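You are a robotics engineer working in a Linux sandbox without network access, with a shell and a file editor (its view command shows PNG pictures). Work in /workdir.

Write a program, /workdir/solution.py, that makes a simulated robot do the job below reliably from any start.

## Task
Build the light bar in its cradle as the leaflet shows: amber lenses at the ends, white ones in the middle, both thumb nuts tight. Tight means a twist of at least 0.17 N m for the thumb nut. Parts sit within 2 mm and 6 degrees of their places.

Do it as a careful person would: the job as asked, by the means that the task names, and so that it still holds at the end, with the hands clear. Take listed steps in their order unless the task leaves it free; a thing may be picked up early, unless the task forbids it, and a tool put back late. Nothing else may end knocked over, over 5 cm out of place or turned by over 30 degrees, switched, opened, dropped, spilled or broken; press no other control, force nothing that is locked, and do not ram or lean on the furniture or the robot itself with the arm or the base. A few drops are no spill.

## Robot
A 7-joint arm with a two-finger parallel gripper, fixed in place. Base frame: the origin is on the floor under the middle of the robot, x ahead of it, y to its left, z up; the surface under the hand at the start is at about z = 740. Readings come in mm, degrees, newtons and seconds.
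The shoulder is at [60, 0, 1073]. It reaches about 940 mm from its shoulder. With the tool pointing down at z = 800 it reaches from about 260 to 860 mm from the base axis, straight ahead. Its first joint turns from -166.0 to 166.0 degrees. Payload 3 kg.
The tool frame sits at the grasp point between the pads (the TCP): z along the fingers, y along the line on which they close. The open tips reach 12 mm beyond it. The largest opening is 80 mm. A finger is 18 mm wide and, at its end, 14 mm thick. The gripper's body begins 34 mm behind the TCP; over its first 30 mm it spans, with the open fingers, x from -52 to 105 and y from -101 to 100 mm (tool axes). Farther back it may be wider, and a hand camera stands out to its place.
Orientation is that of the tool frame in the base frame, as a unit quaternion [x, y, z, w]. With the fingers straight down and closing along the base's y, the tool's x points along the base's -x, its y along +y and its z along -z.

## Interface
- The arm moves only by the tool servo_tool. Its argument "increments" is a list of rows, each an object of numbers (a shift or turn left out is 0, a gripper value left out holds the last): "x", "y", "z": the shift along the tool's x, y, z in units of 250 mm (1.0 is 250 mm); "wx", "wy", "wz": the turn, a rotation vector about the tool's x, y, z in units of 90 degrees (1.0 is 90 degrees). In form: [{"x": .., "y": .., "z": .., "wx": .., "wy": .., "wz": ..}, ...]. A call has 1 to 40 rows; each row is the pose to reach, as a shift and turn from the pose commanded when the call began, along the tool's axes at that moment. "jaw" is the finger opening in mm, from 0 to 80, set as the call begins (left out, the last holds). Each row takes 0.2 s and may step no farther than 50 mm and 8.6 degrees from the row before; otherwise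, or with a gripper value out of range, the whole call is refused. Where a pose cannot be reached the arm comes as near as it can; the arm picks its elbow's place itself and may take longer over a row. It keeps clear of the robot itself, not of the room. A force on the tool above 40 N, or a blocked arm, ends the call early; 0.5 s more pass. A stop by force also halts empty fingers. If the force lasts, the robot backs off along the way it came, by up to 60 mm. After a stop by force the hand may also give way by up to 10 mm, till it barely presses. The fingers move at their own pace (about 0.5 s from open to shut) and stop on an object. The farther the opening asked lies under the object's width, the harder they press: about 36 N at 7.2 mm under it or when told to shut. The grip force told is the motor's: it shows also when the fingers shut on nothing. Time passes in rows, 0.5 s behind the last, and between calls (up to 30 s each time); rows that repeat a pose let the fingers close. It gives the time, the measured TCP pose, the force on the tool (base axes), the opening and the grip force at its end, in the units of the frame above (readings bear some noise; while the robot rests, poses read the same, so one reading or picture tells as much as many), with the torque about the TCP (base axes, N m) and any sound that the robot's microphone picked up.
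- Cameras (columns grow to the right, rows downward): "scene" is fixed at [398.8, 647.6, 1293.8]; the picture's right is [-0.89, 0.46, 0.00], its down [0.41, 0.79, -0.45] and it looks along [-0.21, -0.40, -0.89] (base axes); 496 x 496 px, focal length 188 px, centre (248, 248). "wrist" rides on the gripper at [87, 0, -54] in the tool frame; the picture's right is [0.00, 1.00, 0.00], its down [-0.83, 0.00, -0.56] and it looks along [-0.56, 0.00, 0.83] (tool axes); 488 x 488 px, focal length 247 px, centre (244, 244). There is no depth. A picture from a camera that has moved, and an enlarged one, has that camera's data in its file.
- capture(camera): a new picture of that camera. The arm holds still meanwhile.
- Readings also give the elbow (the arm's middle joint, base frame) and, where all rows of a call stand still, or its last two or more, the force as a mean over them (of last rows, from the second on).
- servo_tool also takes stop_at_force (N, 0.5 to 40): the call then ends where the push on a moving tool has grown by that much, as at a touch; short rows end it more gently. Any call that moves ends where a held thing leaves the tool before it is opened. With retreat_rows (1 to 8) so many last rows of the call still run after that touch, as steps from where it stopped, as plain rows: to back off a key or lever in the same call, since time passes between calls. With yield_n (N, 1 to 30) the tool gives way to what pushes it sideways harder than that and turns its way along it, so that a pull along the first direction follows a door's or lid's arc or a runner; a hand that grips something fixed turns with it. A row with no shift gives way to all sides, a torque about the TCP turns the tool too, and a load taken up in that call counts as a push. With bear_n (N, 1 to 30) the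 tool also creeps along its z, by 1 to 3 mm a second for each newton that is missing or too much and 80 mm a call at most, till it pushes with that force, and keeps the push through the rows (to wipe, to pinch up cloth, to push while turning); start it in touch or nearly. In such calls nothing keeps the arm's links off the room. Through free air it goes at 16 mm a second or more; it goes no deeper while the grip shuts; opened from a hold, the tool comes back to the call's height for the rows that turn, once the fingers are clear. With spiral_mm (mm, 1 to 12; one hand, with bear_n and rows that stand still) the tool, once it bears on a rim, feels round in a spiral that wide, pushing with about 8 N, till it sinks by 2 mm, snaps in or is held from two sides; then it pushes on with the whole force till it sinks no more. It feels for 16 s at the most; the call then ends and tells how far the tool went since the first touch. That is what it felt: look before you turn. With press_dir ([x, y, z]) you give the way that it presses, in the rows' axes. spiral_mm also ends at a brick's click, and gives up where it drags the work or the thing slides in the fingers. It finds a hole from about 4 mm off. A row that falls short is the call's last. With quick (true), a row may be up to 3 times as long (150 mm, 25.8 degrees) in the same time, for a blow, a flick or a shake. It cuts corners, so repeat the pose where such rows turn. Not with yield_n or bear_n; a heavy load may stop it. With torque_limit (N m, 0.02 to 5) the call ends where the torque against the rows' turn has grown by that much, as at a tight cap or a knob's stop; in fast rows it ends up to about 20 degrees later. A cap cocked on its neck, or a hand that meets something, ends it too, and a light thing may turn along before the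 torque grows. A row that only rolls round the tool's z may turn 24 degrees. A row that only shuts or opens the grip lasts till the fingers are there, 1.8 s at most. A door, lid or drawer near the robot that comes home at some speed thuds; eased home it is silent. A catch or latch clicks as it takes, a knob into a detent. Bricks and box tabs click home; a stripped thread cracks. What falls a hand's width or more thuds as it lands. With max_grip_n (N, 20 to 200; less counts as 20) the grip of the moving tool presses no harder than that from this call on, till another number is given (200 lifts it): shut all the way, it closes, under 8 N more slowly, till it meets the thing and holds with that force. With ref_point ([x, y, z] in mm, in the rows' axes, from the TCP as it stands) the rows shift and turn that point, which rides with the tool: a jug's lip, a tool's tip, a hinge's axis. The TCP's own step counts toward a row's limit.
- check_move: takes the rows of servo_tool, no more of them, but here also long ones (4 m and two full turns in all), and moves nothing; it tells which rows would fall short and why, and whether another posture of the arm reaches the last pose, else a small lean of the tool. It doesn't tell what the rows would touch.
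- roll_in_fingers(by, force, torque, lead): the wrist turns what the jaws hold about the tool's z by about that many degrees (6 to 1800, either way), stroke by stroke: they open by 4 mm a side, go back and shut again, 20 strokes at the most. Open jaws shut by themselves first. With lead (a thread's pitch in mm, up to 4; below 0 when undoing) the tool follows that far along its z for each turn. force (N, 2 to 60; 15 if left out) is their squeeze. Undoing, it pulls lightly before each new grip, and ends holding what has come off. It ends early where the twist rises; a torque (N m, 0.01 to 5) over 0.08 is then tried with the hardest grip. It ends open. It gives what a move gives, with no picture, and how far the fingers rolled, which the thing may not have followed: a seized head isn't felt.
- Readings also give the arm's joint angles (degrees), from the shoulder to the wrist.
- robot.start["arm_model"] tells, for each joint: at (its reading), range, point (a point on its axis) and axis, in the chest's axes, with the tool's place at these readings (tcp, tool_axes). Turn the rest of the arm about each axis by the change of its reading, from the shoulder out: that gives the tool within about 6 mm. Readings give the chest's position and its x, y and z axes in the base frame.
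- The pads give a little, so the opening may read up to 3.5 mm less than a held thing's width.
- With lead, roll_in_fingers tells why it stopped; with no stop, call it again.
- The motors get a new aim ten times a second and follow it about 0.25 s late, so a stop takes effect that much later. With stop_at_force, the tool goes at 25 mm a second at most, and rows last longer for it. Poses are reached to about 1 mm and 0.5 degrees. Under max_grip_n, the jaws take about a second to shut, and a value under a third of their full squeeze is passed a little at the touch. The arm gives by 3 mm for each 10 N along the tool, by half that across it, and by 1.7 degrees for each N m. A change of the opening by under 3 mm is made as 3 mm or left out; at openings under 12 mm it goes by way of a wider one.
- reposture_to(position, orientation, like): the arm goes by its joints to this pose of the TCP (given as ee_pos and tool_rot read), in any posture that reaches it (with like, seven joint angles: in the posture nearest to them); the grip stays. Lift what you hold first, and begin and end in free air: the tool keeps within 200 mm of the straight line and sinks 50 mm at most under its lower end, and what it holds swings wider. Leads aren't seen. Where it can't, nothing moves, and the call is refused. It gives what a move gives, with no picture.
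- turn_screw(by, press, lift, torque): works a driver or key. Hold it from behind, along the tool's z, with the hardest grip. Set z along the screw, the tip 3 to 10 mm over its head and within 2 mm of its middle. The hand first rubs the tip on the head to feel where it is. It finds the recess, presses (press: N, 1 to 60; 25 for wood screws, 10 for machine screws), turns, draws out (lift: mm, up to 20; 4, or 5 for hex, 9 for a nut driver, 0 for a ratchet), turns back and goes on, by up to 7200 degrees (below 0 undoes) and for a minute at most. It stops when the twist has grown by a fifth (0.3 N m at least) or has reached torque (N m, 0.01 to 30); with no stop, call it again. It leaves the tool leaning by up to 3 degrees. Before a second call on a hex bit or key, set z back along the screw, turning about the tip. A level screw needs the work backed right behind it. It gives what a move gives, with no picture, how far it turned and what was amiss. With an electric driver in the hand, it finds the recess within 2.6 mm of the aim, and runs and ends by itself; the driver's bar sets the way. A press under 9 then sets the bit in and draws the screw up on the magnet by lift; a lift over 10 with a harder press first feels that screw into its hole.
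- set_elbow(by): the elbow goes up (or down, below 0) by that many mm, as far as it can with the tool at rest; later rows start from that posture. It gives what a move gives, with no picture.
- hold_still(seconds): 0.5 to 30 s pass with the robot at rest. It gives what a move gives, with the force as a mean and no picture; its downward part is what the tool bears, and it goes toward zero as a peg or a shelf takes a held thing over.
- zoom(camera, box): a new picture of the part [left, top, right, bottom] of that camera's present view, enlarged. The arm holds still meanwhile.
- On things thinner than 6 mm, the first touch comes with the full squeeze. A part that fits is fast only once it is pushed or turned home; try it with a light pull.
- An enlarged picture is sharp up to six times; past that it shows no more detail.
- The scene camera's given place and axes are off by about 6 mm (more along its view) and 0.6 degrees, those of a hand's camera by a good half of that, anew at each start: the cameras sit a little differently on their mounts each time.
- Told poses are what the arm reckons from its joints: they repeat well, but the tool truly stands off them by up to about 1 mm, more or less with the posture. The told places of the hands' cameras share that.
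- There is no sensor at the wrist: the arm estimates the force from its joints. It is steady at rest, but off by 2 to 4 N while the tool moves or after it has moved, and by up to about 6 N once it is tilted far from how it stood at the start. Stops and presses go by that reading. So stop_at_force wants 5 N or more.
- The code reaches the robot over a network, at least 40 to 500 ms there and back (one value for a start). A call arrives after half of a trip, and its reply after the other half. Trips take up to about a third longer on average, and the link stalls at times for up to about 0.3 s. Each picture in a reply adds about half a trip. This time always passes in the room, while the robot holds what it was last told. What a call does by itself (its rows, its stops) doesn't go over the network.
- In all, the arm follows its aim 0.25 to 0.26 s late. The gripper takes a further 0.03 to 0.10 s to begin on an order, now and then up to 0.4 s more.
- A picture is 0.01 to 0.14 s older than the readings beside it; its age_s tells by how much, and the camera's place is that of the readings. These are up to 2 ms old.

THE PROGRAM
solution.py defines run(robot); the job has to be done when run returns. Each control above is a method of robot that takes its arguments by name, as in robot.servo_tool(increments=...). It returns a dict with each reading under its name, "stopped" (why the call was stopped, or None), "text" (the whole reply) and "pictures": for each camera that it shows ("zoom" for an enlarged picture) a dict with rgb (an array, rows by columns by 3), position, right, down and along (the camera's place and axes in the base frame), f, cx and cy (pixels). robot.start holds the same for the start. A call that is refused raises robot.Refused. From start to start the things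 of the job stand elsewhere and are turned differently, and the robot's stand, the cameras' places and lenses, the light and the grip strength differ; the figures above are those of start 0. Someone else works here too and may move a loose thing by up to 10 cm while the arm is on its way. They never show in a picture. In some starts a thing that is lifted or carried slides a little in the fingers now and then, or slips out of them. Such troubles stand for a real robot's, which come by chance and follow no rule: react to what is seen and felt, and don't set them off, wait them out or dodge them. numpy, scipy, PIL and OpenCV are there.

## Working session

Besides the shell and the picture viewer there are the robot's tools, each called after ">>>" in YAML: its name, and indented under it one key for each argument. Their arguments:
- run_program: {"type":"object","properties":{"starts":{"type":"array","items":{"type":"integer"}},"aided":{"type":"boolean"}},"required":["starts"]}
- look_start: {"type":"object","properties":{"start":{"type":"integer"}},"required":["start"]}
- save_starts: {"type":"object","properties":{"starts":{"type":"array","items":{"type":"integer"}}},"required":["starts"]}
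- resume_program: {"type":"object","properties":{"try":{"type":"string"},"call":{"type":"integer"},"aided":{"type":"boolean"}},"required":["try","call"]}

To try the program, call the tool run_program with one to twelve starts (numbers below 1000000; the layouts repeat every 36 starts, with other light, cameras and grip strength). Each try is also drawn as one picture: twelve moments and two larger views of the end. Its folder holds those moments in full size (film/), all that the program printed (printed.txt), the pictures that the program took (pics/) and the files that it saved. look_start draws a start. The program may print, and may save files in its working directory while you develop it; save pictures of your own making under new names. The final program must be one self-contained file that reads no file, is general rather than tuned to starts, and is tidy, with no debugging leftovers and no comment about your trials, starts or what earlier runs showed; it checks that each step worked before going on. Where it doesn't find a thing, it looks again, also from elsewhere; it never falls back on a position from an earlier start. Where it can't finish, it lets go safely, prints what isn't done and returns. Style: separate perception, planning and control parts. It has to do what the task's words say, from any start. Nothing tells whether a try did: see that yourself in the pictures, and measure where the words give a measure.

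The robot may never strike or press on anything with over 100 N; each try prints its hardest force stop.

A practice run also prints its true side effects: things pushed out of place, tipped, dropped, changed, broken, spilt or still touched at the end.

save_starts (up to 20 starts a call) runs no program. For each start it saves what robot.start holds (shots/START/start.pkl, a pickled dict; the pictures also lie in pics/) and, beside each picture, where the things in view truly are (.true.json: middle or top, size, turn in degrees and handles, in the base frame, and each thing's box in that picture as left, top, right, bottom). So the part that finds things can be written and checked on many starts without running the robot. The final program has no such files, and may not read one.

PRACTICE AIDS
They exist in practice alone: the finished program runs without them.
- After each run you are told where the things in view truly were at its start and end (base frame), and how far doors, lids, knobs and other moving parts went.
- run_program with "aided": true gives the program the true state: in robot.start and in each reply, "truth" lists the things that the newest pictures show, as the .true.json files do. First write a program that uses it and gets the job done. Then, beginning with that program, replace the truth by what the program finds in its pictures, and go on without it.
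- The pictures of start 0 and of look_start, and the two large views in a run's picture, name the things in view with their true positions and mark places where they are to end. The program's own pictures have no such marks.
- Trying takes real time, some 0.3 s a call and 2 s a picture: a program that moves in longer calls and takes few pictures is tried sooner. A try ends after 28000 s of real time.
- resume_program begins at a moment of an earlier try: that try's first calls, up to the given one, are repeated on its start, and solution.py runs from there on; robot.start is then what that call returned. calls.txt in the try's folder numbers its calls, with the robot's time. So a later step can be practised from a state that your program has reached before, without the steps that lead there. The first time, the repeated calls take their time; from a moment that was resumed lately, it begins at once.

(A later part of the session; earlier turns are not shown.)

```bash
                note('!! trouble', trouble)  #DEV
                if not (self.load and self.arm.holding) and self.recover(step):
                    return
        raise Stuck(f"the {step} could not be fitted")

    def recover(self, step):
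        """Look afresh where something went wrong; true if a lost part fell into its place."""
        place, lost, known = self.arm.tool, self.load, self.bench.stock(step.kind)
        self.let_go()
        if lost and gap(place, self.bench.seated(step).pose) < 40 and self.sits(step):
            return True
        self.scout.look_over(self.bench, place)
        if lost and not any(part.quality > 0.55 and all(gap(part.pose, old.pose) > 15 for old in known)
                            for part in self.bench.stock(step.kind)):
            self.bench.loose = [part for part in self.bench.loose if part.kind is not step.kind
                                or any(gap(part.pose, old.pose) < 15 for old in known)]
            if not self.scout.seek_stray(self.bench, step.kind, place):
                self.scout.look_over(self.bench, place)
        return False

    # ---- Picking ----

    def grasp_for(self, part):
        cloud = cloud_of(self.bench.everything(part), near=part.pose)
        return plan_grasp(self.kinematics, part, cloud, self.arm.tool, self.failed)

    def choose(self, kind):
        """The part to take, and its grasp: one that fell on something, or else the easiest."""
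        if not self.bench.stock(kind):
            self.scout.search(self.bench, kind)
        return min(((part, self.grasp_for(part)) for part in self.bench.stock(kind)),
                   key=lambda pair: pair[1].cost - 1000 * pair[0].astray if pair[1] else np.inf)

    def approach(self, kind):
        """Hover over a part and see it from close by. Gives the part and the grasp for it."""
        for _ in range(5):
            part, grasp = self.choose(kind)
            if grasp and self.hover(grasp, 90 if kind.long else 55):
                if self.bench.confirm(self.eye.close(corners(part, 25)), part):
                    grasp = self.grasp_for(part)
                    if grasp and angle_between(self.arm.tool, grasp.tool) < 8:
                        return part, grasp
                    continue
            note('!! no approach', grasp is not None, twist(part.pose))  #DEV
            self.scout.look_over(self.bench, part.pose)
        raise Trouble(f"no {kind.name} can be got at")

    def hover(self, grasp, height):
        cloud, goal = cloud_of(self.bench.everything()), raised(grasp.tool, height)
        arrived = self.arm.travel(raised(goal, lifted_clear([goal], 80, cloud, 6)), cloud)
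        self.failed += [] if arrived else [grasp.tool]
        return arrived

    def pick(self, part, grasp):
        note('grasp', part.pose[:2, 3], round(self.kinematics.polar(part.pose)[0]), 'leans', tool_leans(grasp.tool).round(), round(grasp.opening), round(grasp.cost), grasp.awkward)  #DEV
        self.failed.append(grasp.tool)
        if not self.arm.follow(plan_descent(part, grasp.tool), jaw=grasp.opening, stop_at_force=8):
            if np.linalg.norm(self.arm.tool[:3, 3] - grasp.tool[:3, 3]) > 2.5:
                raise Trouble("the fingers did not get down to the part")
            self.arm.follow([raised(self.arm.tool, 1.5)])
        squeeze = (min(part.kind.size[:2]) if grasp.awkward else grasp.width) - 10
        self.arm.jaws(squeeze) or self.arm.jaws(squeeze)
        state(self.arm, 'shut')  #DEV
        if not self.arm.holding or self.arm.opening > grasp.width + 3:
            raise Trouble("the fingers did not close on the part")
        self.failed.pop()
        self.bench.loose.remove(part)
        held = squared(part.kind, inverse(self.arm.tool) @ part.pose, self.arm.opening)
        self.load = Load(part.kind, held, self.arm.opening, grasp.awkward)

    # ---- Carrying ----

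    def held_part(self):
        return Part(self.load.kind, self.arm.tool @ self.load.held, 1.0)

    def check_grip(self):
        if not self.arm.holding:
            raise Trouble("the part slipped out of the fingers")

    def carry(self, goal):
        for _ in range(2):
            arrived = self.arm.follow(plan_carry(
                self.kinematics, self.arm.aim, goal, self.load.kind, self.load.held,
                cloud_of(self.bench.everything())))
            self.check_grip()
            if arrived:
                return
        raise Trouble("the arm was stopped while carrying")

    def measure_load(self, *also):
        """See how the part sits in the fingers, in a picture that also holds these points."""
        picture = self.eye.close(np.concatenate([corners(self.held_part(), 12), *also]))
        for spread in (4, 3, 4, 4, 6, 3), (9, 3, 9, 8, 18, 6):
            fit = match_widely(picture, self.load.kind.shape, picture.tool @ self.load.held, spread,
                               faces_of(self.bench.built))
            note('held', twist(inverse(picture.tool @ self.load.held) @ fit.pose), round(fit.support, 2), fit.pieces)  #DEV
            if fit.seen:
                self.load.held = inverse(picture.tool) @ fit.pose
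                return picture
        self.arm.follow([], pause=1)
        self.check_grip()
        raise Trouble("the part is not seen in the fingers")

    def open_and_rise(self):
        opening = min(max(self.load.width if self.load else 0, self.arm.opening) + 9, 80.0)
        self.arm.rise(max(TRAVEL_Z, self.arm.aim[2, 3] + 2), pause=3, jaw=opening)

    def let_go(self):
        self.open_and_rise()
        self.load = None

    def park(self):
        """Set the held part down on the table."""
        kind = self.load.kind
        spot = plan_parking(self.kinematics, self.bench, kind, self.load.held, self.arm.tool)
        if spot is None:
            raise Stuck("there is no room to set a part down")
        note('!! park', spot[:3, 3])  #DEV
        self.carry(raised(setting_down(kind, self.load.held, spot), 30))
        with suppress(Trouble):
            self.measure_load()
        self.set_down(setting_down(kind, self.load.held, self.held_part().levelled().pose))

    def set_down(self, goal):
        self.arm.follow([raised(goal, height) for height in range(10, -5, -2)], stop_at_force=8)
        self.bench.enter(self.held_part().levelled())
        self.let_go()

    # ---- Placing ----

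    def place(self, step):
        """Seat the held part and let go; false if it has to be taken in another way first."""
        seat = self.bench.seated(step).pose
        for wobble in (0.8 * (step.kind is COVER), 0.8, 1.2, 1.6):
            if not self.turn_to_fit(step, seat):
                return False
            self.carry(raised(seat, max(step.entry + 28, 52)) @ inverse(self.load.held))
            picture = self.measure_load(corners(self.bench.seated(step), 30))
            seat = self.bench.measure_seat(picture, step, self.held_part())
            hovering = self.load.held
            if not self.turn_to_fit(step, seat):
                return False
            if not np.allclose(hovering, self.load.held):
                continue
            self.arm.follow(plan_entry(step, seat, self.load.held, wobble),
                            stop_at_force=8 + 4 * wobble)
            state(self.arm, 'in')  #DEV
            self.check_grip()
            self.measure_load()
            note('seated', twist(inverse(seat) @ self.held_part().pose))  #DEV
            if is_home(step.kind, inverse(seat) @ self.held_part().pose):
                break
            note('!! not in')  #DEV
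        else:
            return False
        self.open_and_rise()
        if not self.sits(step):
            raise Trouble("the part does not sit in its place")
        self.load = None
        return True

    def turn_to_fit(self, step, seat):
        held = plan_placing(self.kinematics, step, seat, self.load.held, self.load.width,
                            cloud_of(self.bench.everything()))
        if held is not None:
            self.load.held = held
        return held is not None

    def placed_offset(self, step):
        return self.bench.measure_placed(self.eye.close(corners(self.bench.seated(step), 20)), step)

    def sits(self, step):
        """Whether a part is seen in its place, from here or else from another side."""
        for turn in None, 0, 90 if step.x > 0 else -90:
            if turn is not None:
                note('!! look again')  #DEV
                self.scout.go_above(self.bench, self.bench.seated(step).pose, 130, turn)
            if is_home(step.kind, self.placed_offset(step)):
                return True
        return False

    def inspect(self):
        """A last look at the open bar; a part that has come out of its place is to be redone."""
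        self.scout.go_above(self.bench, self.bench.bar, 170, 0)
        picture = self.eye.close(corners(self.bench.cradle))
        for step in self.bench.done[::-1]:
            if step.kind in (DRIVER, AMBER_LENS, WHITE_LENS, BLOCK):
                if not (is_home(step.kind, self.bench.measure_placed(picture, step))
                        or self.sits(step)):
                    self.bench.done.remove(step)
                    self.todo.insert(0, step)
                    self.scout.seek_stray(self.bench, step.kind, self.bench.seated(step).pose)

    def tighten(self, step):
        """Run a thumb nut down its stud till it is both on the cover and tight."""
        stop = ""
        for _ in range(8):
            offset = self.placed_offset(step)
            if offset is None:
                raise Stuck("the thumb nut is not on its stud")
            if "torque asked for" in stop and offset[2, 3] < 1.5:
                return
            middle = transform(self.bench.seated(step).pose @ offset, (0, 0, TIP_REACH + 2.5))
            grip = tool_pose(middle, heading(self.arm.aim))
            self.arm.follow([grip], stop_at_force=8)
            stop = self.arm.roll(by=1800, force=25, torque=NUT_TORQUE, lead=PITCH)
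            note('roll', [l for l in self.arm.reading['text'].split('\\n') if l.split(':')[0] not in QUIET])  #DEV
        raise Stuck("the thumb nut does not come tight")

    def withdraw(self):
        """Leave nothing in the fingers and take the hand clear of the work."""
        with suppress(Trouble, Stuck):
            if self.load and self.arm.holding:
                self.park()
        if self.load and self.arm.holding:
            self.set_down(raised(self.arm.aim, TABLE_Z - self.held_part().pose[2, 3]))
        self.let_go()
        self.arm.rise(TABLE_Z + 220)


def run(robot):
    builder = Builder(robot)
    try:
        builder.build()
    except (Stuck, robot.Refused) as reason:
        print(f"Stopped: {reason}. Not done: {', '.join(map(str, builder.todo))}.")
    else:
        print("The light bar is built and both thumb nuts are tight.")
    builder.withdraw()
''')
sub('55_plan.py','''def plan_placing''','''def plan_descent(part, tool):
    """Tool poses that bring the open fingers down along the part's sides, slowly at the end."""
    across = part.pose[:3, np.argmax(abs(tool[:3, 1] @ part.pose[:3, :2]))]
    upward = unit(np.array([0, 0, 1]) - across[2] * across)
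    poses = [pose(*upward * height) @ tool for height in (34, 4, 2, 0)]
    return [raised(poses[0], 10), *poses]


def squared(kind, held, opening):
    """A held part's pose, turned flat against the pads if the opening shows that it has done so."""
    across = held[1, :2]
    sides = [axis for axis in (0, 1) if abs(opening - kind.size[axis]) < 1.5]
    if kind is NUT or not sides:
        return held
    axis = max(sides, key=lambda side: abs(across[side]))
    return held @ pose(yaw=wrap(np.degrees(np.arctan2(across[1], across[0])) - 90 * axis, 180))


def plan_placing''')
EOF
python3 - <<'EOF'
import re
p='/workdir/dev/lib.py'; s=open(p).read().replace('B=Bench(cr);','B=Bench(cr,leaflet_steps());').replace('B.scenery=[Part','B.scenery+=[Part'); open(p,'w').write(s)
p='/workdir/dev/tail.py'; s=open(p).read().replace("Bench(c['cradle'])","Bench(c['cradle'],list(b.todo))").replace("done=len(b.bench.done)","done=len(b.bench.done)"); open(p,'w').write(s)
EOF
cat >> lib.py <<'EOF'
KINDS={k.name:k for k in LOOSE_KINDS+(LEAFLET,SURROUNDINGS)}
def bench_of(path):
    c=pickle.load(open(path,'rb')); B=Bench(c['cradle'],leaflet_steps()); B.bar=c['bar']; B.done=B.steps[:c['done']]
    B.scenery,B.loose=([Part(KINDS[n],p,q) for n,p,q in c[k]] for k in('scenery','loose'))
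    return Kinematics(pickle.load(open('/workdir/shots/0/start.pkl','rb'))),B,c
EOF
cat > t18.py <<'EOF'
from lib import *
K,B,c=bench_of('/workdir/runs/016_start0/ck260.pkl'); p=B.stock(COVER)[0]
print(twist(inverse(B.cradle.pose)@p.pose),twist(inverse(B.cradle.pose)@B.scenery[1].pose))
for o in grasp_options(COVER)[:60:2]:
    t=p.pose@o.tool; print(round(o.cost),tool_leans(t).round(),o.tool[:3,3].round(),[(q.kind.name[:5],round(clearance(t,63,cloud_of([q])),1)) for q in B.everything(p) if clearance(t,63,cloud_of([q]))<3]) if abs(o.tool[0,3])<3 else 0
for d in sorted(glob.glob('/workdir/runs/01[56]_*')):
    s=int(d.split('start')[1]); c,W,H,C=survey(d); B=Bench(c['cradle'],leaflet_steps()); 
    if d.split('/')[-1][:3]=='016' and s not in (0,21): continue
    B.scenery.append(find_leaflet(W,c['cradle'])); t=time.time(); B.spot(W,H)
    print(s,round(time.time()-t),len(B.loose),[(k.name[:7],round(float(min(p.quality for p in B.stock(k))),2)) if len(B.stock(k))==B.wanted(k) else (k.name,'MISSING') for k in LOOSE_KINDS if len(B.stock(k))<B.wanted(k) or B.stock(k)[-1].quality<.6],[(k.name,round(min(gap(q.pose,p) for q in B.stock(k)))) for k,p in truth(s) if B.stock(k) and min(gap(q.pose,p) for q in B.stock(k))>5],flush=True)
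EOF
python3 t18.py;  python3 t10.py 0 9 11 16 25 27
```

```text
[-60.44 104.55   0.12  -0.16  -0.12 178.41] [-12.28 164.78   0.     0.    -0.     0.03]
0 [ 0. -0.] [-0.  0. 31.] [('leafl', -1.4), ('amber', -2.4), ('white', -2.3)]
5 [ 0. -0.] [-0.  0. 35.] [('leafl', -1.4), ('amber', 1.6), ('white', 1.7)]
8 [ 0. -0.] [-0.  0. 38.] [('leafl', -1.4)]
10 [10. -0.] [ 1.  0. 31.] [('leafl', -5.3), ('refle', 1.3), ('amber', -5.7), ('white', -2.1)]
15 [10. -0.] [ 1.  0. 35.] [('leafl', -3.1), ('amber', -2.5), ('white', 1.9)]
16 [0. 4.] [-0. -0. 31.] [('leafl', -8.0)]
16 [-0.  4.] [ 0.  0. 31.] [('leafl', 1.4), ('refle', -1.4), ('refle', -1.3), ('amber', -8.7), ('white', -9.0)]
18 [-10.  -0.] [-1.  0. 31.] [('leafl', -4.6), ('refle', 1.3), ('amber', 0.8), ('white', -5.9)]
18 [10. -0.] [ 1.  0. 38.] [('leafl', -1.8), ('amber', 0.4)]
20 [20. -0.] [ 2.  0. 31.] [('leafl', -7.2), ('heat ', -2.3), ('refle', -4.0), ('amber', -9.3), ('white', -0.5), ('end b', -7.1)]
21 [0. 4.] [-0. -0. 35.] [('leafl', -4.8)]
21 [-0.  4.] [ 0.  0. 35.] [('leafl', 1.5), ('refle', 2.6), ('refle', 2.6), ('amber', -5.1), ('white', -5.0)]
23 [-10.  -0.] [-1.  0. 35.] [('leafl', -1.4), ('white', -2.7)]
24 [0. 4.] [-0. -0. 38.] [('leafl', -4.6)]
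24 [-0.  4.] [ 0.  0. 38.] [('amber', -2.4), ('white', -2.3)]
25 [20. -0.] [ 2.  0. 35.] [('leafl', -5.8), ('heat ', -1.5), ('refle', -0.5), ('amber', -6.9), ('end b', -4.1)]
1 28 19 [('reflect', 0.58), ('white l', 0.57), ('end blo', 0.57), ('window ', 0.44)] []
11 19 19 [('end blo', 0.54)] []
16 20 19 [('end blo', 0.54)] []
17 27 19 [('reflect', 0.59), ('end blo', 0.51), ('window ', 0.54)] []
18 34 19 [('amber l', 0.57), ('end blo', 0.56), ('window ', 0.56), ('thumb n', 0.58)] []
25 23 19 [('end blo', 0.44), ('window ', 0.51)] []
27 33 19 [('window ', 0.46)] []
30 36 19 [('reflect', 0.51), ('amber l', 0.58), ('end blo', 0.43), ('window ', 0.52)] []
31 31 19 [('end blo', 0.49)] []
35 24 19 [('end blo', 0.46), ('window ', 0.57)] []
4 23 19 [('end blo', 0.43), ('window ', 0.55), ('thumb n', 0.58)] []
9 27 19 [] []
0 24 19 [('amber l', 0.52), ('end blo', 0.51), ('window ', 0.41), ('thumb n', 0.59)] []
21 15 19 [('end blo', 0.52), ('window ', 0.41)] []
[624, 6496, 1088, 3456, 1776, 1776, 6048, 996, 960] [np.float64(56.0), np.float64(44.0), np.float64(40.0), np.float64(42.0), np.float64(42.0), np.float64(42.0), np.float64(48.0), np.float64(56.0), np.float64(23.182999999999996)] 3.121636390686035Traceback (most recent call last):
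  File "/workdir/dev/t10.py", line 11, in <module>
    cloud=cloud_of(B.everything()); held=inverse(g.tool)@p.pose; h=plan_placing(K,step,B.seated(step).pose,held,g.width,cloud) if g.square else None
                                                                                                                                  ^^^^^^^^
AttributeError: 'Grasp' object has no attribute 'square'
```

```bash
cd /workdir && ls && ls src dev && wc -l src/*.py && cat dev/mk.sh && cat src/00_head.py src/10_shape.py src/20_parts.py
```

```text
dev
pics
runs
shots
solution.py
src
start0
view
dev:
base.py
cmp.py
e1.py
e2.py
e3.py
e4.py
e5.py
e6.py
ed.py
g1.py
g2.py
g3.py
g4.py
g5.py
geo.py
lay.pkl
lay2.pkl
lib.py
m.py
mk.sh
mont.py
nonut.py
pv.py
st.py
stat.py
survey.py
t1.py
t10.py
t11.py
t12.py
t13.py
t14.py
t15.py
t16.py
t17.py
t18.py
t2.py
t3.py
t4.py
t5.py
t6.py
t7.py
t8.py
t9.py
tail.py

src:
00_head.py
10_shape.py
20_parts.py
30_match.py
35_find.py
36_stray.py
38_calib.py
40_bench.py
50_kin.py
55_plan.py
70_arm.py
80_build.py
   89 src/00_head.py
   98 src/10_shape.py
  166 src/20_parts.py
  141 src/30_match.py
  173 src/35_find.py
   68 src/36_stray.py
   44 src/38_calib.py
  147 src/40_bench.py
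   88 src/50_kin.py
  297 src/55_plan.py
  115 src/70_arm.py
  397 src/80_build.py
 1823 total
#!/bin/sh
# mk.sh final | mk.sh [extra tail files]
cd /workdir
if [ "$1" = final ]; then cat src/*.py | grep -v '#DEV$' > solution.py; else cat src/*.py dev/tail.py "$@" > solution.py; fi
python3 -m py_compile solution.py && rm -rf __pycache__
"""Build the four-spot light bar in its cradle.

Units are mm, degrees and newtons. A pose is a 4 x 4 matrix. A part's frame sits in the
middle of its underside, with x along the finished bar and z up.
"""
import itertools
from contextlib import suppress
from dataclasses import dataclass, field
from functools import cache, cached_property

import cv2
import numpy as np
from scipy import ndimage
from scipy.optimize import least_squares
from scipy.spatial import cKDTree
from scipy.spatial.transform import Rotation

TABLE_Z = 740.0


class Trouble(Exception):
    """A step did not work; it may be tried again."""


class Stuck(Exception):
    """The job cannot go on."""


# ======================================================================================
# Geometry
# ======================================================================================

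def rotation(vector):
    """Rotation matrix of a rotation vector in degrees."""
    return cv2.Rodrigues(np.radians(np.asarray(vector, float)))[0]


def pose(x=0.0, y=0.0, z=0.0, roll=0.0, pitch=0.0, yaw=0.0):
    """Pose from a shift and a rotation vector."""
    result = np.eye(4)
    result[:3, :3] = rotation([roll, pitch, yaw])
    result[:3, 3] = x, y, z
    return result


def twist(frame):
    """The six numbers from which pose() would build this frame."""
    return np.r_[frame[:3, 3], Rotation.from_matrix(frame[:3, :3]).as_rotvec(degrees=True)]


def inverse(frame):
    return np.linalg.inv(frame)


def transform(frame, points):
    return np.asarray(points, float) @ frame[:3, :3].T + frame[:3, 3]


def wrap(angle, period=360.0):
    return (angle + period / 2) % period - period / 2


def heading(frame):
    """Turn about the vertical, read from the y axis so that it suits parts and the tool."""
    return float(np.degrees(np.arctan2(-frame[0, 1], frame[1, 1])))


def lean(frame):
    """Angle between the frame's z axis and straight up."""
    return float(np.degrees(np.arccos(np.clip(frame[2, 2], -1, 1))))


def gap(first, second):
    """Level distance between two frames."""
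    return float(np.linalg.norm(first[:2, 3] - second[:2, 3]))


def angle_between(first, second):
    cosine = (np.sum(first[:3, :3] * second[:3, :3]) - 1) / 2
    return float(np.degrees(np.arccos(np.clip(cosine, -1, 1))))


def raised(frame, height):
    return pose(z=height) @ frame


def unit(vectors):
    return vectors / (np.linalg.norm(vectors, axis=-1, keepdims=True) + 1e-12)


class Shape:
    """What a camera can see of a body: short edge pieces, round sides, and opaque faces."""

    def __init__(self, piece=9.0):
        self.piece = piece
        self.edges = np.zeros((0, 2, 3))
        self.faces = np.zeros((0, 4, 3))
        self.rods = []

    def line(self, start, end, margin=1.0):
        start, end = np.array(start, float), np.array(end, float)
        length = np.linalg.norm(end - start)
        if length >= 2 * margin + 2:
            count = max(1, round((length - 2 * margin) / self.piece))
            stops = np.linspace(margin, length - margin, count + 1)
            points = start + np.outer(stops / length, end - start)
            self.edges = np.r_[self.edges, np.stack([points[:-1], points[1:]], 1)]
        return self

    def loft(self, *rings, rounded=0.0):
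        """Join level rectangles; rounded corners show no edge."""
        loops = ring_corners(rings)
        for loop, side in itertools.product(loops, range(4)):
            self.line(loop[side - 1], loop[side], 1.0 + rounded)
        if not rounded:
            for start, end in zip(loops[:-1].reshape(-1, 3), loops[1:].reshape(-1, 3)):
                if start[2] != end[2]:
                    self.line(start, end)
        return self._skin(loops)

    def hide(self, *rings):
        """Like loft, but with no edges to look for."""
        return self._skin(ring_corners(rings))

    def solid(self, *rings, rounded=0.0):
        """A loft that is closed at both ends."""
        return self.loft(*rings, rounded=rounded).panel(rings[0]).panel(rings[-1])

    def panel(self, outline):
        self.faces = np.r_[self.faces, ring_corners([outline])]
        return self

    def circle(self, radius, z, x=0.0, y=0.0, count=8):
        angles = np.arange(count) * 2 * np.pi / count
        outward = np.c_[np.cos(angles), np.sin(angles), 0 * angles]
        along = np.cross([0, 0, 1], outward) * np.sqrt(0.14 * radius)
        middles = outward * (radius - 0.02) + [x, y, z]
        self.edges = np.r_[self.edges, np.stack([middles - along, middles + along], 1)]
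        return self

    def rod(self, radius, bottom, top, x=0.0, y=0.0):
        self.rods.append((radius, bottom, top, x, y))
        angles = np.arange(12) * np.pi / 6
        loop = 0.97 * radius * np.c_[np.cos(angles), np.sin(angles), 0 * angles]
        return self._skin(np.array([loop + [x, y, bottom], loop + [x, y, top]]))

    def _skin(self, loops):
        turned = np.roll(loops, 1, axis=1)
        quads = np.stack([loops[:-1], turned[:-1], turned[1:], loops[1:]], 2)
        self.faces = np.r_[self.faces, quads.reshape(-1, 4, 3)]
        return self

    def edges_from(self, eye):
        """All edge pieces, with the outlines of the round sides as seen from this point."""
        outlines = Shape(self.piece)
        for radius, bottom, top, x, y in self.rods:
            towards = np.arctan2(eye[1] - y, eye[0] - x)
            distance = np.hypot(eye[0] - x, eye[1] - y)
            for side in (-1, 1) if distance > 2 * radius else ():
                angle = towards + side * np.arccos(radius / distance)
                foot = x + radius * np.cos(angle), y + radius * np.sin(angle)
                outlines.line((*foot, bottom), (*foot, top))
        return np.r_[self.edges, outlines.edges]


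def ring(half_x, half_y, z, x=0.0):
    """A level rectangle as (x0, x1, y0, y1, z)."""
    return x - half_x, x + half_x, -half_y, half_y, z


def ring_corners(rings):
    return np.array([[(x0, y0, z), (x1, y0, z), (x1, y1, z), (x0, y1, z)]
                     for x0, x1, y0, y1, z in rings], float)


def hidden(points, eye, faces):
    """Which of the points have one of the (flat, convex) faces between them and the eye."""
    if not len(faces):
        return np.zeros(len(points), bool)
    rays, corners = points - eye, faces - eye
    normals = unit(np.cross(corners[:, 2] - corners[:, 0], corners[:, 3] - corners[:, 1]))
    depths = np.einsum("fk,fk->f", normals, corners[:, 0])
    behind = (rays @ normals.T - depths) * np.sign(depths) > 0.05
    walls = np.cross(corners, np.roll(corners, -1, axis=1)) * np.sign(depths)[:, None, None]
    inside = (rays @ walls.reshape(-1, 3).T).reshape(len(points), len(faces), 4).min(2) > 0
    return (behind & inside).any(1)


# ======================================================================================
# The kit
# ======================================================================================

STUD_X = 137.0
SPOTS_X = (-97.0, -45.0, 45.0, 97.0)
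CRADLE_FLOOR = 6.3
STUD_TOP = 73.0
THREAD = 6.5  # how far a thumb nut runs down from where it first rests on its stud
PITCH = 1.0
NUT_TORQUE = 0.3
ENDS = (-1, 1)


def cradle_shape():
    shape = Shape(17).solid(ring(174.6, 41.6, 0), ring(174.6, 41.6, 6))
    for end in ENDS:
        wall, lip, back, nose = end * 150.4, end * 153.9, end * 160.4, end * 120.4
        shape.solid((wall, back, -38.4, 38.4, 6), (wall, back, -38.4, 38.4, 13),
                    (lip, back, -38.4, 38.4, 18))
        for side in ENDS:
            shape.solid((nose, wall, side * 28.4, side * 38.4, 6),
                        (nose, wall, side * 28.4, side * 38.4, 13),
                        (nose, wall, side * 31.9, side * 38.4, 18))
    return shape


def sink_shape():
    shape = Shape(14).solid(ring(150, 28, 0), ring(150, 28, 23.5), rounded=1)
    shape.loft(ring(119, 22, 24), rounded=1)
    for end in ENDS:
        shape.rod(2.95, 27, 61, end * STUD_X).rod(2.95, 62, 72, end * STUD_X)
        shape.circle(2.0, STUD_TOP, end * STUD_X)
        for x, y in (0, end * 17), *((spot + end * 16, 0) for spot in SPOTS_X):
            shape.circle(1.5, 24, x, y, count=12).hide(*((x - 1.4, x + 1.4, y - 1.4, y + 1.4, z)
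                                                         for z in (24.8, 30)))
    return shape


def driver_shape():
    shape = Shape().solid(ring(18, 22, 0), ring(18, 22, 26)).loft(ring(15, 11, 26.1))
    return shape.circle(1.8, 26.1, y=17).circle(1.8, 26.1, y=-17)


def module_shape():
    shape = Shape().solid(ring(20, 20, 0), ring(20, 20, 10)).loft(ring(8, 8, 14.1))
    return shape.panel(ring(12, 12, 12.5)).circle(1.8, 10.1, x=16).circle(1.8, 10.1, x=-16)


def reflector_shape():
    profile = (21, 0), (21, 17), (18.5, 17), (17.5, 16), (17.5, 11.5), (12.3, 3), (12.3, 0.1)
    return Shape().loft(*(ring(half, half, z) for half, z in profile), rounded=2)


def lens_shape():
    shape = Shape().solid(ring(21, 21, 4.9), ring(21, 21, 12.2), ring(20.2, 20.2, 13), rounded=2)
    return shape.circle(16.4, 13, count=16).circle(14.9, 13, count=12)


def block_shape():
    shape = Shape(7).solid(ring(11, 24, 33), ring(10, 22, 35), rounded=3.5)
    shape.loft(ring(11, 24, 1), rounded=3.5).loft(ring(5, 5, 35), rounded=1)
    for x, y in itertools.product((-7, 7), (-20, 20)):
        shape.rod(4, 2, 31, x, y)
    return shape.hide(ring(11, 20, 1), ring(11, 20, 33)).hide(ring(7, 24, 1), ring(7, 24, 33))


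def cover_shape():
    shape = Shape(14).loft(ring(150, 28, 37)).panel(ring(150, 28, 37))
    for x in SPOTS_X:
        shape.loft(ring(18, 18, 37, x))
    for end in ENDS:
        shape.circle(3.7, 37, end * STUD_X).line((-150, end * 28, 0), (150, end * 28, 0))
    return shape.hide(ring(150, 28, 0), ring(150, 28, 37))


def nut_shape():
    shape = Shape(5).rod(11.95, 0, 11.5).circle(11.95, 0.5, count=24)
    return shape.circle(11.45, 12, count=24).circle(4.4, 12, count=12)


def leaflet_shape():
    """A board that leans back by 30 degrees; the space under it counts as solid."""
    board = (-210, 0, 3), (210, 0, 3), (210, 148.5, 260), (-210, 148.5, 260)
    shape = Shape(25).hide((-210, 210, 0, 190, 3), (-210, 210, 148.5, 155, 260))
    for side in range(4):
        shape.line(board[side - 1], board[side])
    return shape


def surroundings_shape():
    """What bounds the work place, seen from its cradle: the next rig and the side wall."""
    shape = Shape().hide((-640, -532, 118, 245, 0), (-640, -532, 118, 245, 75),
                         (-640, -545, 145, 245, 140), (-640, -545, 244, 245, 141))
    return shape.hide((565, 566, -215, 480, 0), (565, 566, -215, 480, 200))


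@dataclass(frozen=True, eq=False)
class Kind:
    """A sort of part. Patches are (colour, x, y, half x, half y) on its top, later ones on top."""
    name: str
    shape: Shape
    size: tuple
    symmetry: float
    grip_z: float
    patches: tuple

    @property
    def radius(self):
        return np.hypot(*self.size[:2]) / 2

    @property
    def long(self):
        return self.size[0] > 100


CRADLE = Kind("cradle", cradle_shape(), (350, 84, 18), 180, 0, (
    ("dull", 0, 0, 110, 34), *(("blue", end * 155, 0, 4, 36) for end in ENDS),
    *(("blue", end * 136, side * 33.5, 14, 4) for end in ENDS for side in ENDS)))
LEAFLET = Kind("leaflet", leaflet_shape(), (420, 10, 260), 360, 0, ())
SURROUNDINGS = Kind("surroundings", surroundings_shape(), (1100, 0, 0), 360, 0, ())
SINK = Kind("heat sink", sink_shape(), (300, 56, 24), 180, 16, (
    ("white", 0, 0, 117, 20), *(("black", end * 136, 0, 13, 27) for end in ENDS)))
DRIVER = Kind("driver block", driver_shape(), (36, 44, 26), 180, 18, (
    ("blue", 0, 0, 17, 21), (None, 0, 0, 18, 13), ("neutral", 0, 0, 13, 9)))
MODULE = Kind("LED module", module_shape(), (40, 40, 14), 180, 14, (
    ("dim", 0, 0, 28, 28), (None, 0, 0, 23, 23), ("white", 0, 0, 18, 18), (None, 0, 0, 10, 10),
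    ("yellow", 0, 0, 6, 6)))
REFLECTOR = Kind("reflector", reflector_shape(), (42, 42, 17), 90, 14, (
    ("plain", 0, 0, 30, 30), (None, 0, 0, 24, 24), ("ridge", 0, 0, 21, 21),
    (None, 0, 0, 18, 18), ("dim", 0, 0, 6, 6)))
AMBER_LENS = Kind("amber lens", lens_shape(), (42, 42, 13), 90, 16.5, (
    ("dull", 0, 0, 29, 29), (None, 0, 0, 24, 24), ("amber", 0, 0, 20, 20)))
WHITE_LENS = Kind("white lens", lens_shape(), (42, 42, 13), 90, 16.5, (
    ("dim", 0, 0, 29, 29), (None, 0, 0, 24, 24), ("white", 0, 0, 20, 20),
    ("neutral", 0, 0, 7, 7)))
BLOCK = Kind("end block", block_shape(), (22, 48, 35), 180, 26, (
    ("plain", 0, 0, 25, 38), (None, 0, 0, 18, 31),
    ("grey", 0, 0, 10, 22), (None, 0, 0, 6, 6), ("black", 0, 0, 2.5, 2.5)))
COVER = Kind("window cover", cover_shape(), (300, 56, 37), 180, 31, (
    ("plain", 0, 0, 168, 46), (None, 0, 0, 158, 36),
    ("black", 0, 0, 149, 27), *((None, x, 0, 19, 19) for x in SPOTS_X)))
NUT = Kind("thumb nut", nut_shape(), (24, 24, 12), 15, 14, (
    ("dull", 0, 0, 20, 20), (None, 0, 0, 15, 15), ("yellow", 0, 0, 8, 8), (None, 0, 0, 4, 4)))
LOOSE_KINDS = SINK, DRIVER, MODULE, REFLECTOR, AMBER_LENS, WHITE_LENS, BLOCK, COVER, NUT

TIP_REACH = 12.3


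def hand_shape(opening):
    """The fingers and the palm in the tool frame; only the pads' edges are looked for."""
    shape = Shape(5).hide(ring(20, 100, -35), ring(32, 100, -100))
    for side in ENDS:
        inner, seam, outer = (side * (opening / 2 + depth) for depth in (0, 9.4, 14.35))
        near, far = side * (opening / 2 + 1), side * (opening / 2 + 8)
        for x, z in (8.8, 9.4), (8.8, -5.6), (-8.8, -5.6):
            shape.line((x, near, z), (x, far, z))
        for y in seam, outer:
            shape.line((8.8, y, 9.4), (8.8, y, -5.6))
        shape.hide((-9.5, 9.5, inner, outer + side, 10.2), (-9.5, 9.5, inner, outer + side, -6.3))
        knuckle = side * (opening / 2 + 28)
        shape.hide((-10, 10, near, outer + 3 * side, -5), (-11, 11, far, knuckle, -22),
                   (-11, 11, far, knuckle, -45))
    return shape
```

```bash
cd /workdir && cat src/30_match.py src/35_find.py
```

```text
# ======================================================================================
# Perception
# ======================================================================================

TOLD_MOUNT = pose(86.65, 0, -52.75, pitch=-34.23) @ pose(yaw=90)
SEEN = 0.47  # least share of its edges that a part must show
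FAIR = 0.38  # least quality of a sighting, by edges and colours together
FAINT = 0.26  # least quality of a sighting that is kept for want of a better one
STANDING = (2, 2, 1, 0.3, 0.3, 2)  # doubt in the pose of a part that was seen on the table


class Picture:
    """A picture with its camera. For the wrist camera, mount is its true pose on the tool."""

    def __init__(self, data, mount=None, opening=None, table_tint=None):
        self.rgb = np.asarray(data["rgb"], np.float32)
        self.focal = data["f"]
        self.centre = np.array([data["cx"], data["cy"]]) - 0.5
        self.camera = pose(*data["position"])
        axes = np.c_[data["right"], data["down"], data["along"]]
        self.camera[:3, :3] = Rotation.from_matrix(axes).as_matrix()
        self.screen = np.zeros((0, 4, 3))
        self.data, self.opening, self.table_tint = data, opening, table_tint
        if mount is not None:
            self.tool = self.camera @ inverse(TOLD_MOUNT)
            self.screen = transform(self.tool, hand_shape(opening).faces)
            self.camera = self.tool @ mount

    @property
    def eye(self):
        return self.camera[:3, 3]

    def project(self, points):
        local = (points - self.eye) @ self.camera[:3, :3]
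        return self.centre + self.focal * local[..., :2] / np.maximum(local[..., 2:], 1e-3)

    def ray(self, pixel):
        return unit(self.camera[:3, :3] @ np.r_[pixel - self.centre, self.focal])

    def shows(self, points, faces=()):
        """Which points are inside the picture and hidden by neither the hand nor the faces."""
        pixels = self.project(points)
        inside = ((pixels > 2) & (pixels < np.array(self.rgb.shape[1::-1]) - 3)).all(1)
        return inside & ~hidden(points, self.eye, np.concatenate([self.screen, *faces]))

    def sample(self, pixels, image=None):
        image = self.rgb if image is None else image
        flat = pixels.reshape(-1, pixels.shape[-2], 2).astype(np.float32)
        values = cv2.remap(image, flat, None, cv2.INTER_LINEAR, borderMode=cv2.BORDER_REPLICATE)
        return values.reshape(pixels.shape[:-1] + image.shape[2:])

    @cached_property
    def colours(self):
        return colour_maps(self, self.table_tint)


@dataclass
class Match:
    """A fitted pose, the share of the visible edge pieces that were found, and its certainty."""
    pose: np.ndarray
    support: float = 0.0
    pieces: int = 0
    information: np.ndarray = field(default_factory=lambda: np.zeros((6, 6)))

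    @property
    def evidence(self):
        return max(self.support - 0.25, 0) * self.pieces

    @property
    def seen(self):
        return self.support > SEEN and self.pieces >= 10


def scan_edges(picture, ends, normals, reach):
    """For each piece and each offset across it: the nearest edge's offset and its clearness."""
    offsets = np.arange(-reach, reach + 1.0)
    along = ends[:, :1] + np.linspace(0, 1, 16)[:, None] * (ends[:, 1:] - ends[:, :1])
    profiles = picture.sample(along[:, :, None] + offsets[:, None] * normals[:, None, None]).mean(1)
    slope = np.linalg.norm(ndimage.gaussian_filter1d(profiles, 0.9, axis=1, order=1), axis=2)
    before, after = np.roll(slope, 1, axis=1), np.roll(slope, -1, axis=1)
    noise = np.clip(3.5 * np.percentile(slope, 25), 0.8, 2.5)
    peaks = (slope > before) & (slope >= after) & (slope > noise)
    peaks &= slope > 0.3 * ndimage.maximum_filter1d(slope, 7, axis=1)
    peaks[:, [0, -1]] = False
    places = offsets + 0.5 * (before - after) / np.minimum(before - 2 * slope + after, -1e-6)
    nearest = ndimage.distance_transform_edt(~peaks, (1e4, 1), False, True)[1]
    clearness = peaks * slope ** 2 / (slope ** 2 + 2 * noise ** 2)
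    return np.take_along_axis(places, nearest, 1), np.take_along_axis(clearness, nearest, 1)


def match_once(picture, shape, start, prior, spread, scatter, faces):
    """Slide the projected edges onto those of the picture, from many starts near this pose."""
    edges = shape.edges_from(transform(inverse(start), picture.eye))
    placed = transform(start, edges)
    seen = picture.shows(placed.reshape(-1, 3), [transform(start, shape.faces), *faces])
    ends = picture.project(placed)
    keep = seen.reshape(-1, 2).all(1) & (np.linalg.norm(ends[:, 1] - ends[:, 0], axis=1) > 0.7)
    if keep.sum() < 6:
        return Match(start)
    edges, ends = edges[keep], ends[keep]
    normals = unit(ends[:, 1] - ends[:, 0]) @ np.array([[0, 1], [-1, 0]])
    nudged = [picture.project(transform(start @ pose(*step), edges)) for step in 0.01 * np.eye(6)]
    jacobian = 100 * np.einsum("pnk,nk->np", (np.array(nudged) - ends).mean(2), normals)
    reach = int(np.clip(2.5 * scatter * np.linalg.norm(jacobian * spread, axis=1).max(), 3, 70)) + 5
    places, clearness = scan_edges(picture, ends, normals, reach)

    rows, pull, stiffness = np.arange(len(edges)), twist(inverse(start) @ prior), 1 / spread ** 2
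    steps = np.random.default_rng(0).normal(size=(250 if scatter else 1, 6)) * spread * scatter
    steps[0] = 0
    for width in 4, 3, 2, 1.5, 1, 1, 0.8, 0.8:
        shifts = steps @ jacobian.T
        columns = np.clip(np.rint(shifts).astype(int) + reach, 0, 2 * reach)
        found = places[rows, columns]
        weights = clearness[rows, columns] * np.exp(-0.5 * ((found - shifts) / width) ** 2)
        information = (weights[:, None] * jacobian.T) @ jacobian
        wanted = (weights * found) @ jacobian + stiffness * pull
        steps = np.linalg.solve(information + np.diag(stiffness), wanted[..., None])[..., 0]
    best = np.argmax(weights.sum(1) - 0.3 * ((steps - pull) ** 2) @ stiffness)
    return Match(start @ pose(*steps[best]), weights[best].mean(), len(edges), information[best])


def match(picture, shape, guess, spread, faces=()):
    """Fit a shape to a picture. Spread is the doubt in the guess, along and about its axes."""
    result = Match(guess)
    for scatter in 1.0, 0.4, 0.0:
        result = match_once(picture, shape, result.pose, guess, np.array(spread, float),
                            scatter, faces)
    return result


def match_widely(picture, shape, guess, spread, faces=()):
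    """Like match, for a guess that may be far off. It takes clearly more evidence to leave it."""
    spread = np.array(spread, float)
    offsets = np.random.default_rng(0).normal(size=(12, 6)) * spread
    offsets[0] = 0
    far = max((match(picture, shape, guess @ pose(*offset), spread / 2, faces)
               for offset in offsets), key=lambda fit: fit.evidence)
    far, near = (match(picture, shape, start, spread / 4, faces) for start in (far.pose, guess))
    alike = (abs(twist(inverse(near.pose) @ far.pose)) < spread / 3).all()
    return far if far.evidence > (1.0 if alike else 1.25) * near.evidence else near


def tints(rgb):
    """Brightness, blueness and redness on a log scale, where light and cast are mere offsets."""
    return np.log(rgb + 4) @ np.float32([[1 / 3, -0.5, 1], [1 / 3, -0.5, -1], [1 / 3, 1, 0]])


def ramp(values, none, full):
    return np.clip((values - none) / (full - none), 0, 1)


def colour_maps(picture, table_tint):
    """How well each pixel suits each colour name, judged against the table around it."""
    def blur(image, sigma):
        return cv2.GaussianBlur(image, (0, 0), sigma)

    values = tints(blur(picture.rgb, 0.8))
    reference = np.median(values, (0, 1)) if table_tint is None else table_tint
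    light, blue, red = np.moveaxis(values - np.float32(reference), 2, 0)
    scale = picture.focal / (picture.eye[2] - TABLE_Z)
    table = ramp(np.hypot(blue, red), 0.06, 0.03) + 1e-4
    light = light - blur(table * light, 30 * scale) / blur(table, 30 * scale)
    neutral = ramp(blue, 0.04, 0.09) * ramp(blue, 0.45, 0.3) * ramp(red, 0.04, 0.01)
    amber = ramp(red + 0.29 * blue, -0.02, 0.03)
    return {"plain": ramp(np.hypot(blue, red), 0.12, 0.06), "dull": ramp(abs(blue), 0.4, 0.25),
            "dim": ramp(light, 0.28, 0.12),
            "neutral": neutral, "white": neutral * ramp(light, 0.05, 0.2),
            "grey": neutral * ramp(light, 0.3, 0.15) * ramp(light, -0.6, -0.45),
            "black": ramp(light, -0.2, -0.45), "blue": ramp(blue, 0.3, 0.5),
            "yellow": ramp(blue, -0.12, -0.3) * (1 - amber), "amber": ramp(red, 0.05, 0.12) * amber,
            "ridge": ramp(light - blur(light, 4 * scale), 0.0, 0.08)}


def patch_masks(kind, points):
    """Which of the points (in the part's frame) belong to each of its colours."""
    masks = {}
    for colour, x, y, half_x, half_y in kind.patches:
        inside = (abs(points[..., 0] - x) <= half_x) & (abs(points[..., 1] - y) <= half_y)
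        masks = {name: mask & ~inside for name, mask in masks.items()}
        if colour:
            masks[colour] = masks.get(colour, False) | inside
    return masks


def level_grid(low, high, cell, z):
    xs, ys = (np.arange(start, end + cell / 2, cell) for start, end in zip(low, high))
    return np.stack(np.broadcast_arrays(xs, ys[:, None], z), -1)


def colour_score(picture, kind, frame, faces=()):
    """How well the colours on a part's top suit it, from 0 to 1."""
    half = np.array(kind.size[:2]) / 2 + 20
    points = level_grid(-half, half, 3.0 if kind.long else 1.5, kind.size[2]).reshape(-1, 3)
    shares = []
    for colour, mask in patch_masks(kind, points).items():
        placed = transform(frame, points[mask])
        placed = placed[picture.shows(placed, faces)]
        if len(placed):
            shares.append(picture.sample(picture.project(placed), picture.colours[colour]).mean())
    return float(np.prod(shares) ** (1 / len(shares))) if shares else 0.0


def likely_poses(picture, kind, extent, faces):
    """Poses on the table where the colours suit this kind, best first."""
    middle = picture.eye[:2]
    coarse = level_grid(middle - extent, middle + extent, 10.0, TABLE_Z + kind.size[2])
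    seen = picture.shows(coarse.reshape(-1, 3), faces).reshape(coarse.shape[:2])
    if not seen.any():
        return []
    cell = 4.0 if kind.long else 2.0
    grid = level_grid(coarse[seen].min(0)[:2], coarse[seen].max(0)[:2], cell, coarse[0, 0, 2])
    columns, rows = np.moveaxis(np.rint((grid - coarse[0, 0])[..., :2] / 10).astype(int), 2, 0)
    pixels = picture.project(grid)
    layers = {patch[0]: picture.sample(pixels, picture.colours[patch[0]]) * seen[rows, columns]
              for patch in kind.patches if patch[0]}
    half = np.ceil((kind.radius + 20) / cell) * cell * np.ones(2)
    window = level_grid(-half, half, cell, 0.0)
    yaws = np.arange(0, kind.symmetry, np.degrees(3 * cell / kind.radius) * 0.7)
    scores = np.ones((len(yaws), *grid.shape[:2]), np.float32)
    for score, yaw in zip(scores, yaws):
        for colour, mask in patch_masks(kind, window @ rotation([0, 0, yaw])).items():
            score *= cv2.filter2D(layers[colour], -1, np.float32(mask / mask.sum()),
                                  borderType=cv2.BORDER_CONSTANT)
    best = cv2.GaussianBlur(scores.max(0), (0, 0), 1.0)
    peaks = np.argwhere((best == ndimage.maximum_filter(best, 13)) & (best > 0.5 ** len(layers)))
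    peaks = sorted(map(tuple, peaks), key=lambda peak: -best[peak])[:10]
    return [pose(*grid[peak][:2], TABLE_Z, yaw=yaws[scores[(..., *peak)].argmax()]) for peak in peaks]


@dataclass(eq=False)
class Part:
    """A thing as it was last seen; quality is how sure that sighting was."""
    kind: Kind
    pose: np.ndarray
    quality: float = 0.0

    @property
    def astray(self):
        """Whether it lies on something else than the table."""
        return lean(self.pose) > 4 or self.pose[2, 3] > TABLE_Z + 4.5

    def levelled(self):
        flat = pose(*self.pose[:2, 3], TABLE_Z, yaw=heading(self.pose))
        return Part(self.kind, flat, self.quality)


def corners(part, margin=0.0):
    """The corners of the box around a part."""
    half_x, half_y, _ = np.array(part.kind.size) / 2 + margin
    rings = ring(half_x, half_y, 0), ring(half_x, half_y, part.kind.size[2])
    return transform(part.pose, ring_corners(rings).reshape(-1, 3))


def faces_of(parts):
    return [transform(part.pose, part.kind.shape.faces) for part in parts]


def overlap(first, second):
    """Whether either part's middle lies on the other's footprint."""
    return any((abs((inverse(one.pose) @ other.pose)[:2, 3])
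                < np.array(one.kind.size[:2]) / 2 + 8).all()
               for one, other in ((first, second), (second, first)))


def fit_standing(picture, kind, guess, spread, faces=()):
    """Fit a part near a guess, also trying the poses in which it would look much the same."""
    fit = match(picture, kind.shape, guess, spread, faces)
    if fit.support < 0.3:
        return fit
    others = [guess @ pose(yaw=90)] if kind is MODULE else []
    others += [fit.pose @ pose(x) for x in range(-60, 61, 12) if kind.long and x]
    return max([fit, *(match(picture, kind.shape, other, spread, faces) for other in others)],
               key=lambda found: found.support * found.pieces / (found.pieces + 10))


def right_colour(picture, kind, frame, faces=()):
    """Amber lenses, and nothing else, have an amber top."""
    points = transform(frame, level_grid((-12, -12), (12, 12), 2.0, kind.size[2]).reshape(-1, 3))
    amber = picture.sample(picture.project(points), picture.colours["amber"])
    visible = picture.shows(points, faces)
    return (amber[visible].sum() > visible.sum() / 2) == (kind is AMBER_LENS)


def find(picture, kind, faces=(), extent=400.0):
    """All things in a picture that may be of this kind and stand on the table."""
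    spread = (8, 6, 1.5, 0.3, 0.3, 2) if kind.long else (3, 3, 1, 0.3, 0.3, 6)
    fits = [fit_standing(picture, kind, guess, spread, faces)
            for guess in likely_poses(picture, kind, extent, faces)]
    return [Part(kind, fit.pose, fit.support * colour_score(picture, kind, fit.pose, faces))
            for fit in fits if fit.pieces >= (50 if kind.long else 15)]


def find_leaflet(pictures, cradle):
    """The pose behind the cradle at which the leaflet's outline is brighter inside than outside."""
    edges = LEAFLET.shape.edges
    rim, facing = edges.mean(1), rotation([60, 0, 0])[:, 2]
    inward = np.cross(facing, unit(edges[:, 1] - edges[:, 0]))
    best = cradle @ pose(y=230)
    for cell, count in (7.0, 21), (2.0, 6), (0.7, 4):
        shifts = level_grid(np.full(2, -cell * count), np.full(2, cell * count), cell, 0.0)
        shifts, options = shifts.reshape(-1, 1, 3), []
        for yaw in np.arange(-count, count + 1) * cell / 7:
            frame, scores = best @ pose(yaw=yaw), 0.0
            for picture in pictures:
                inner, outer = (picture.project(transform(frame, rim + depth * inward + shifts))
                                for depth in (2 + cell / 2, -2 - cell / 2))
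                contrast = np.log((picture.sample(inner) + 4) / (picture.sample(outer) + 4))
                in_view = (abs(inner - picture.centre) < picture.centre).all(2)
                scores += (in_view * (ramp(contrast.min(2), 0.05, 0.25) - 0.35)).sum(1)
            options.append((scores.max(), frame @ pose(*shifts[scores.argmax(), 0])))
        score, best = max(options, key=lambda option: option[0])
    note('leaflet', twist(inverse(cradle) @ best), score)  #DEV
    return Part(LEAFLET, best, score)
```

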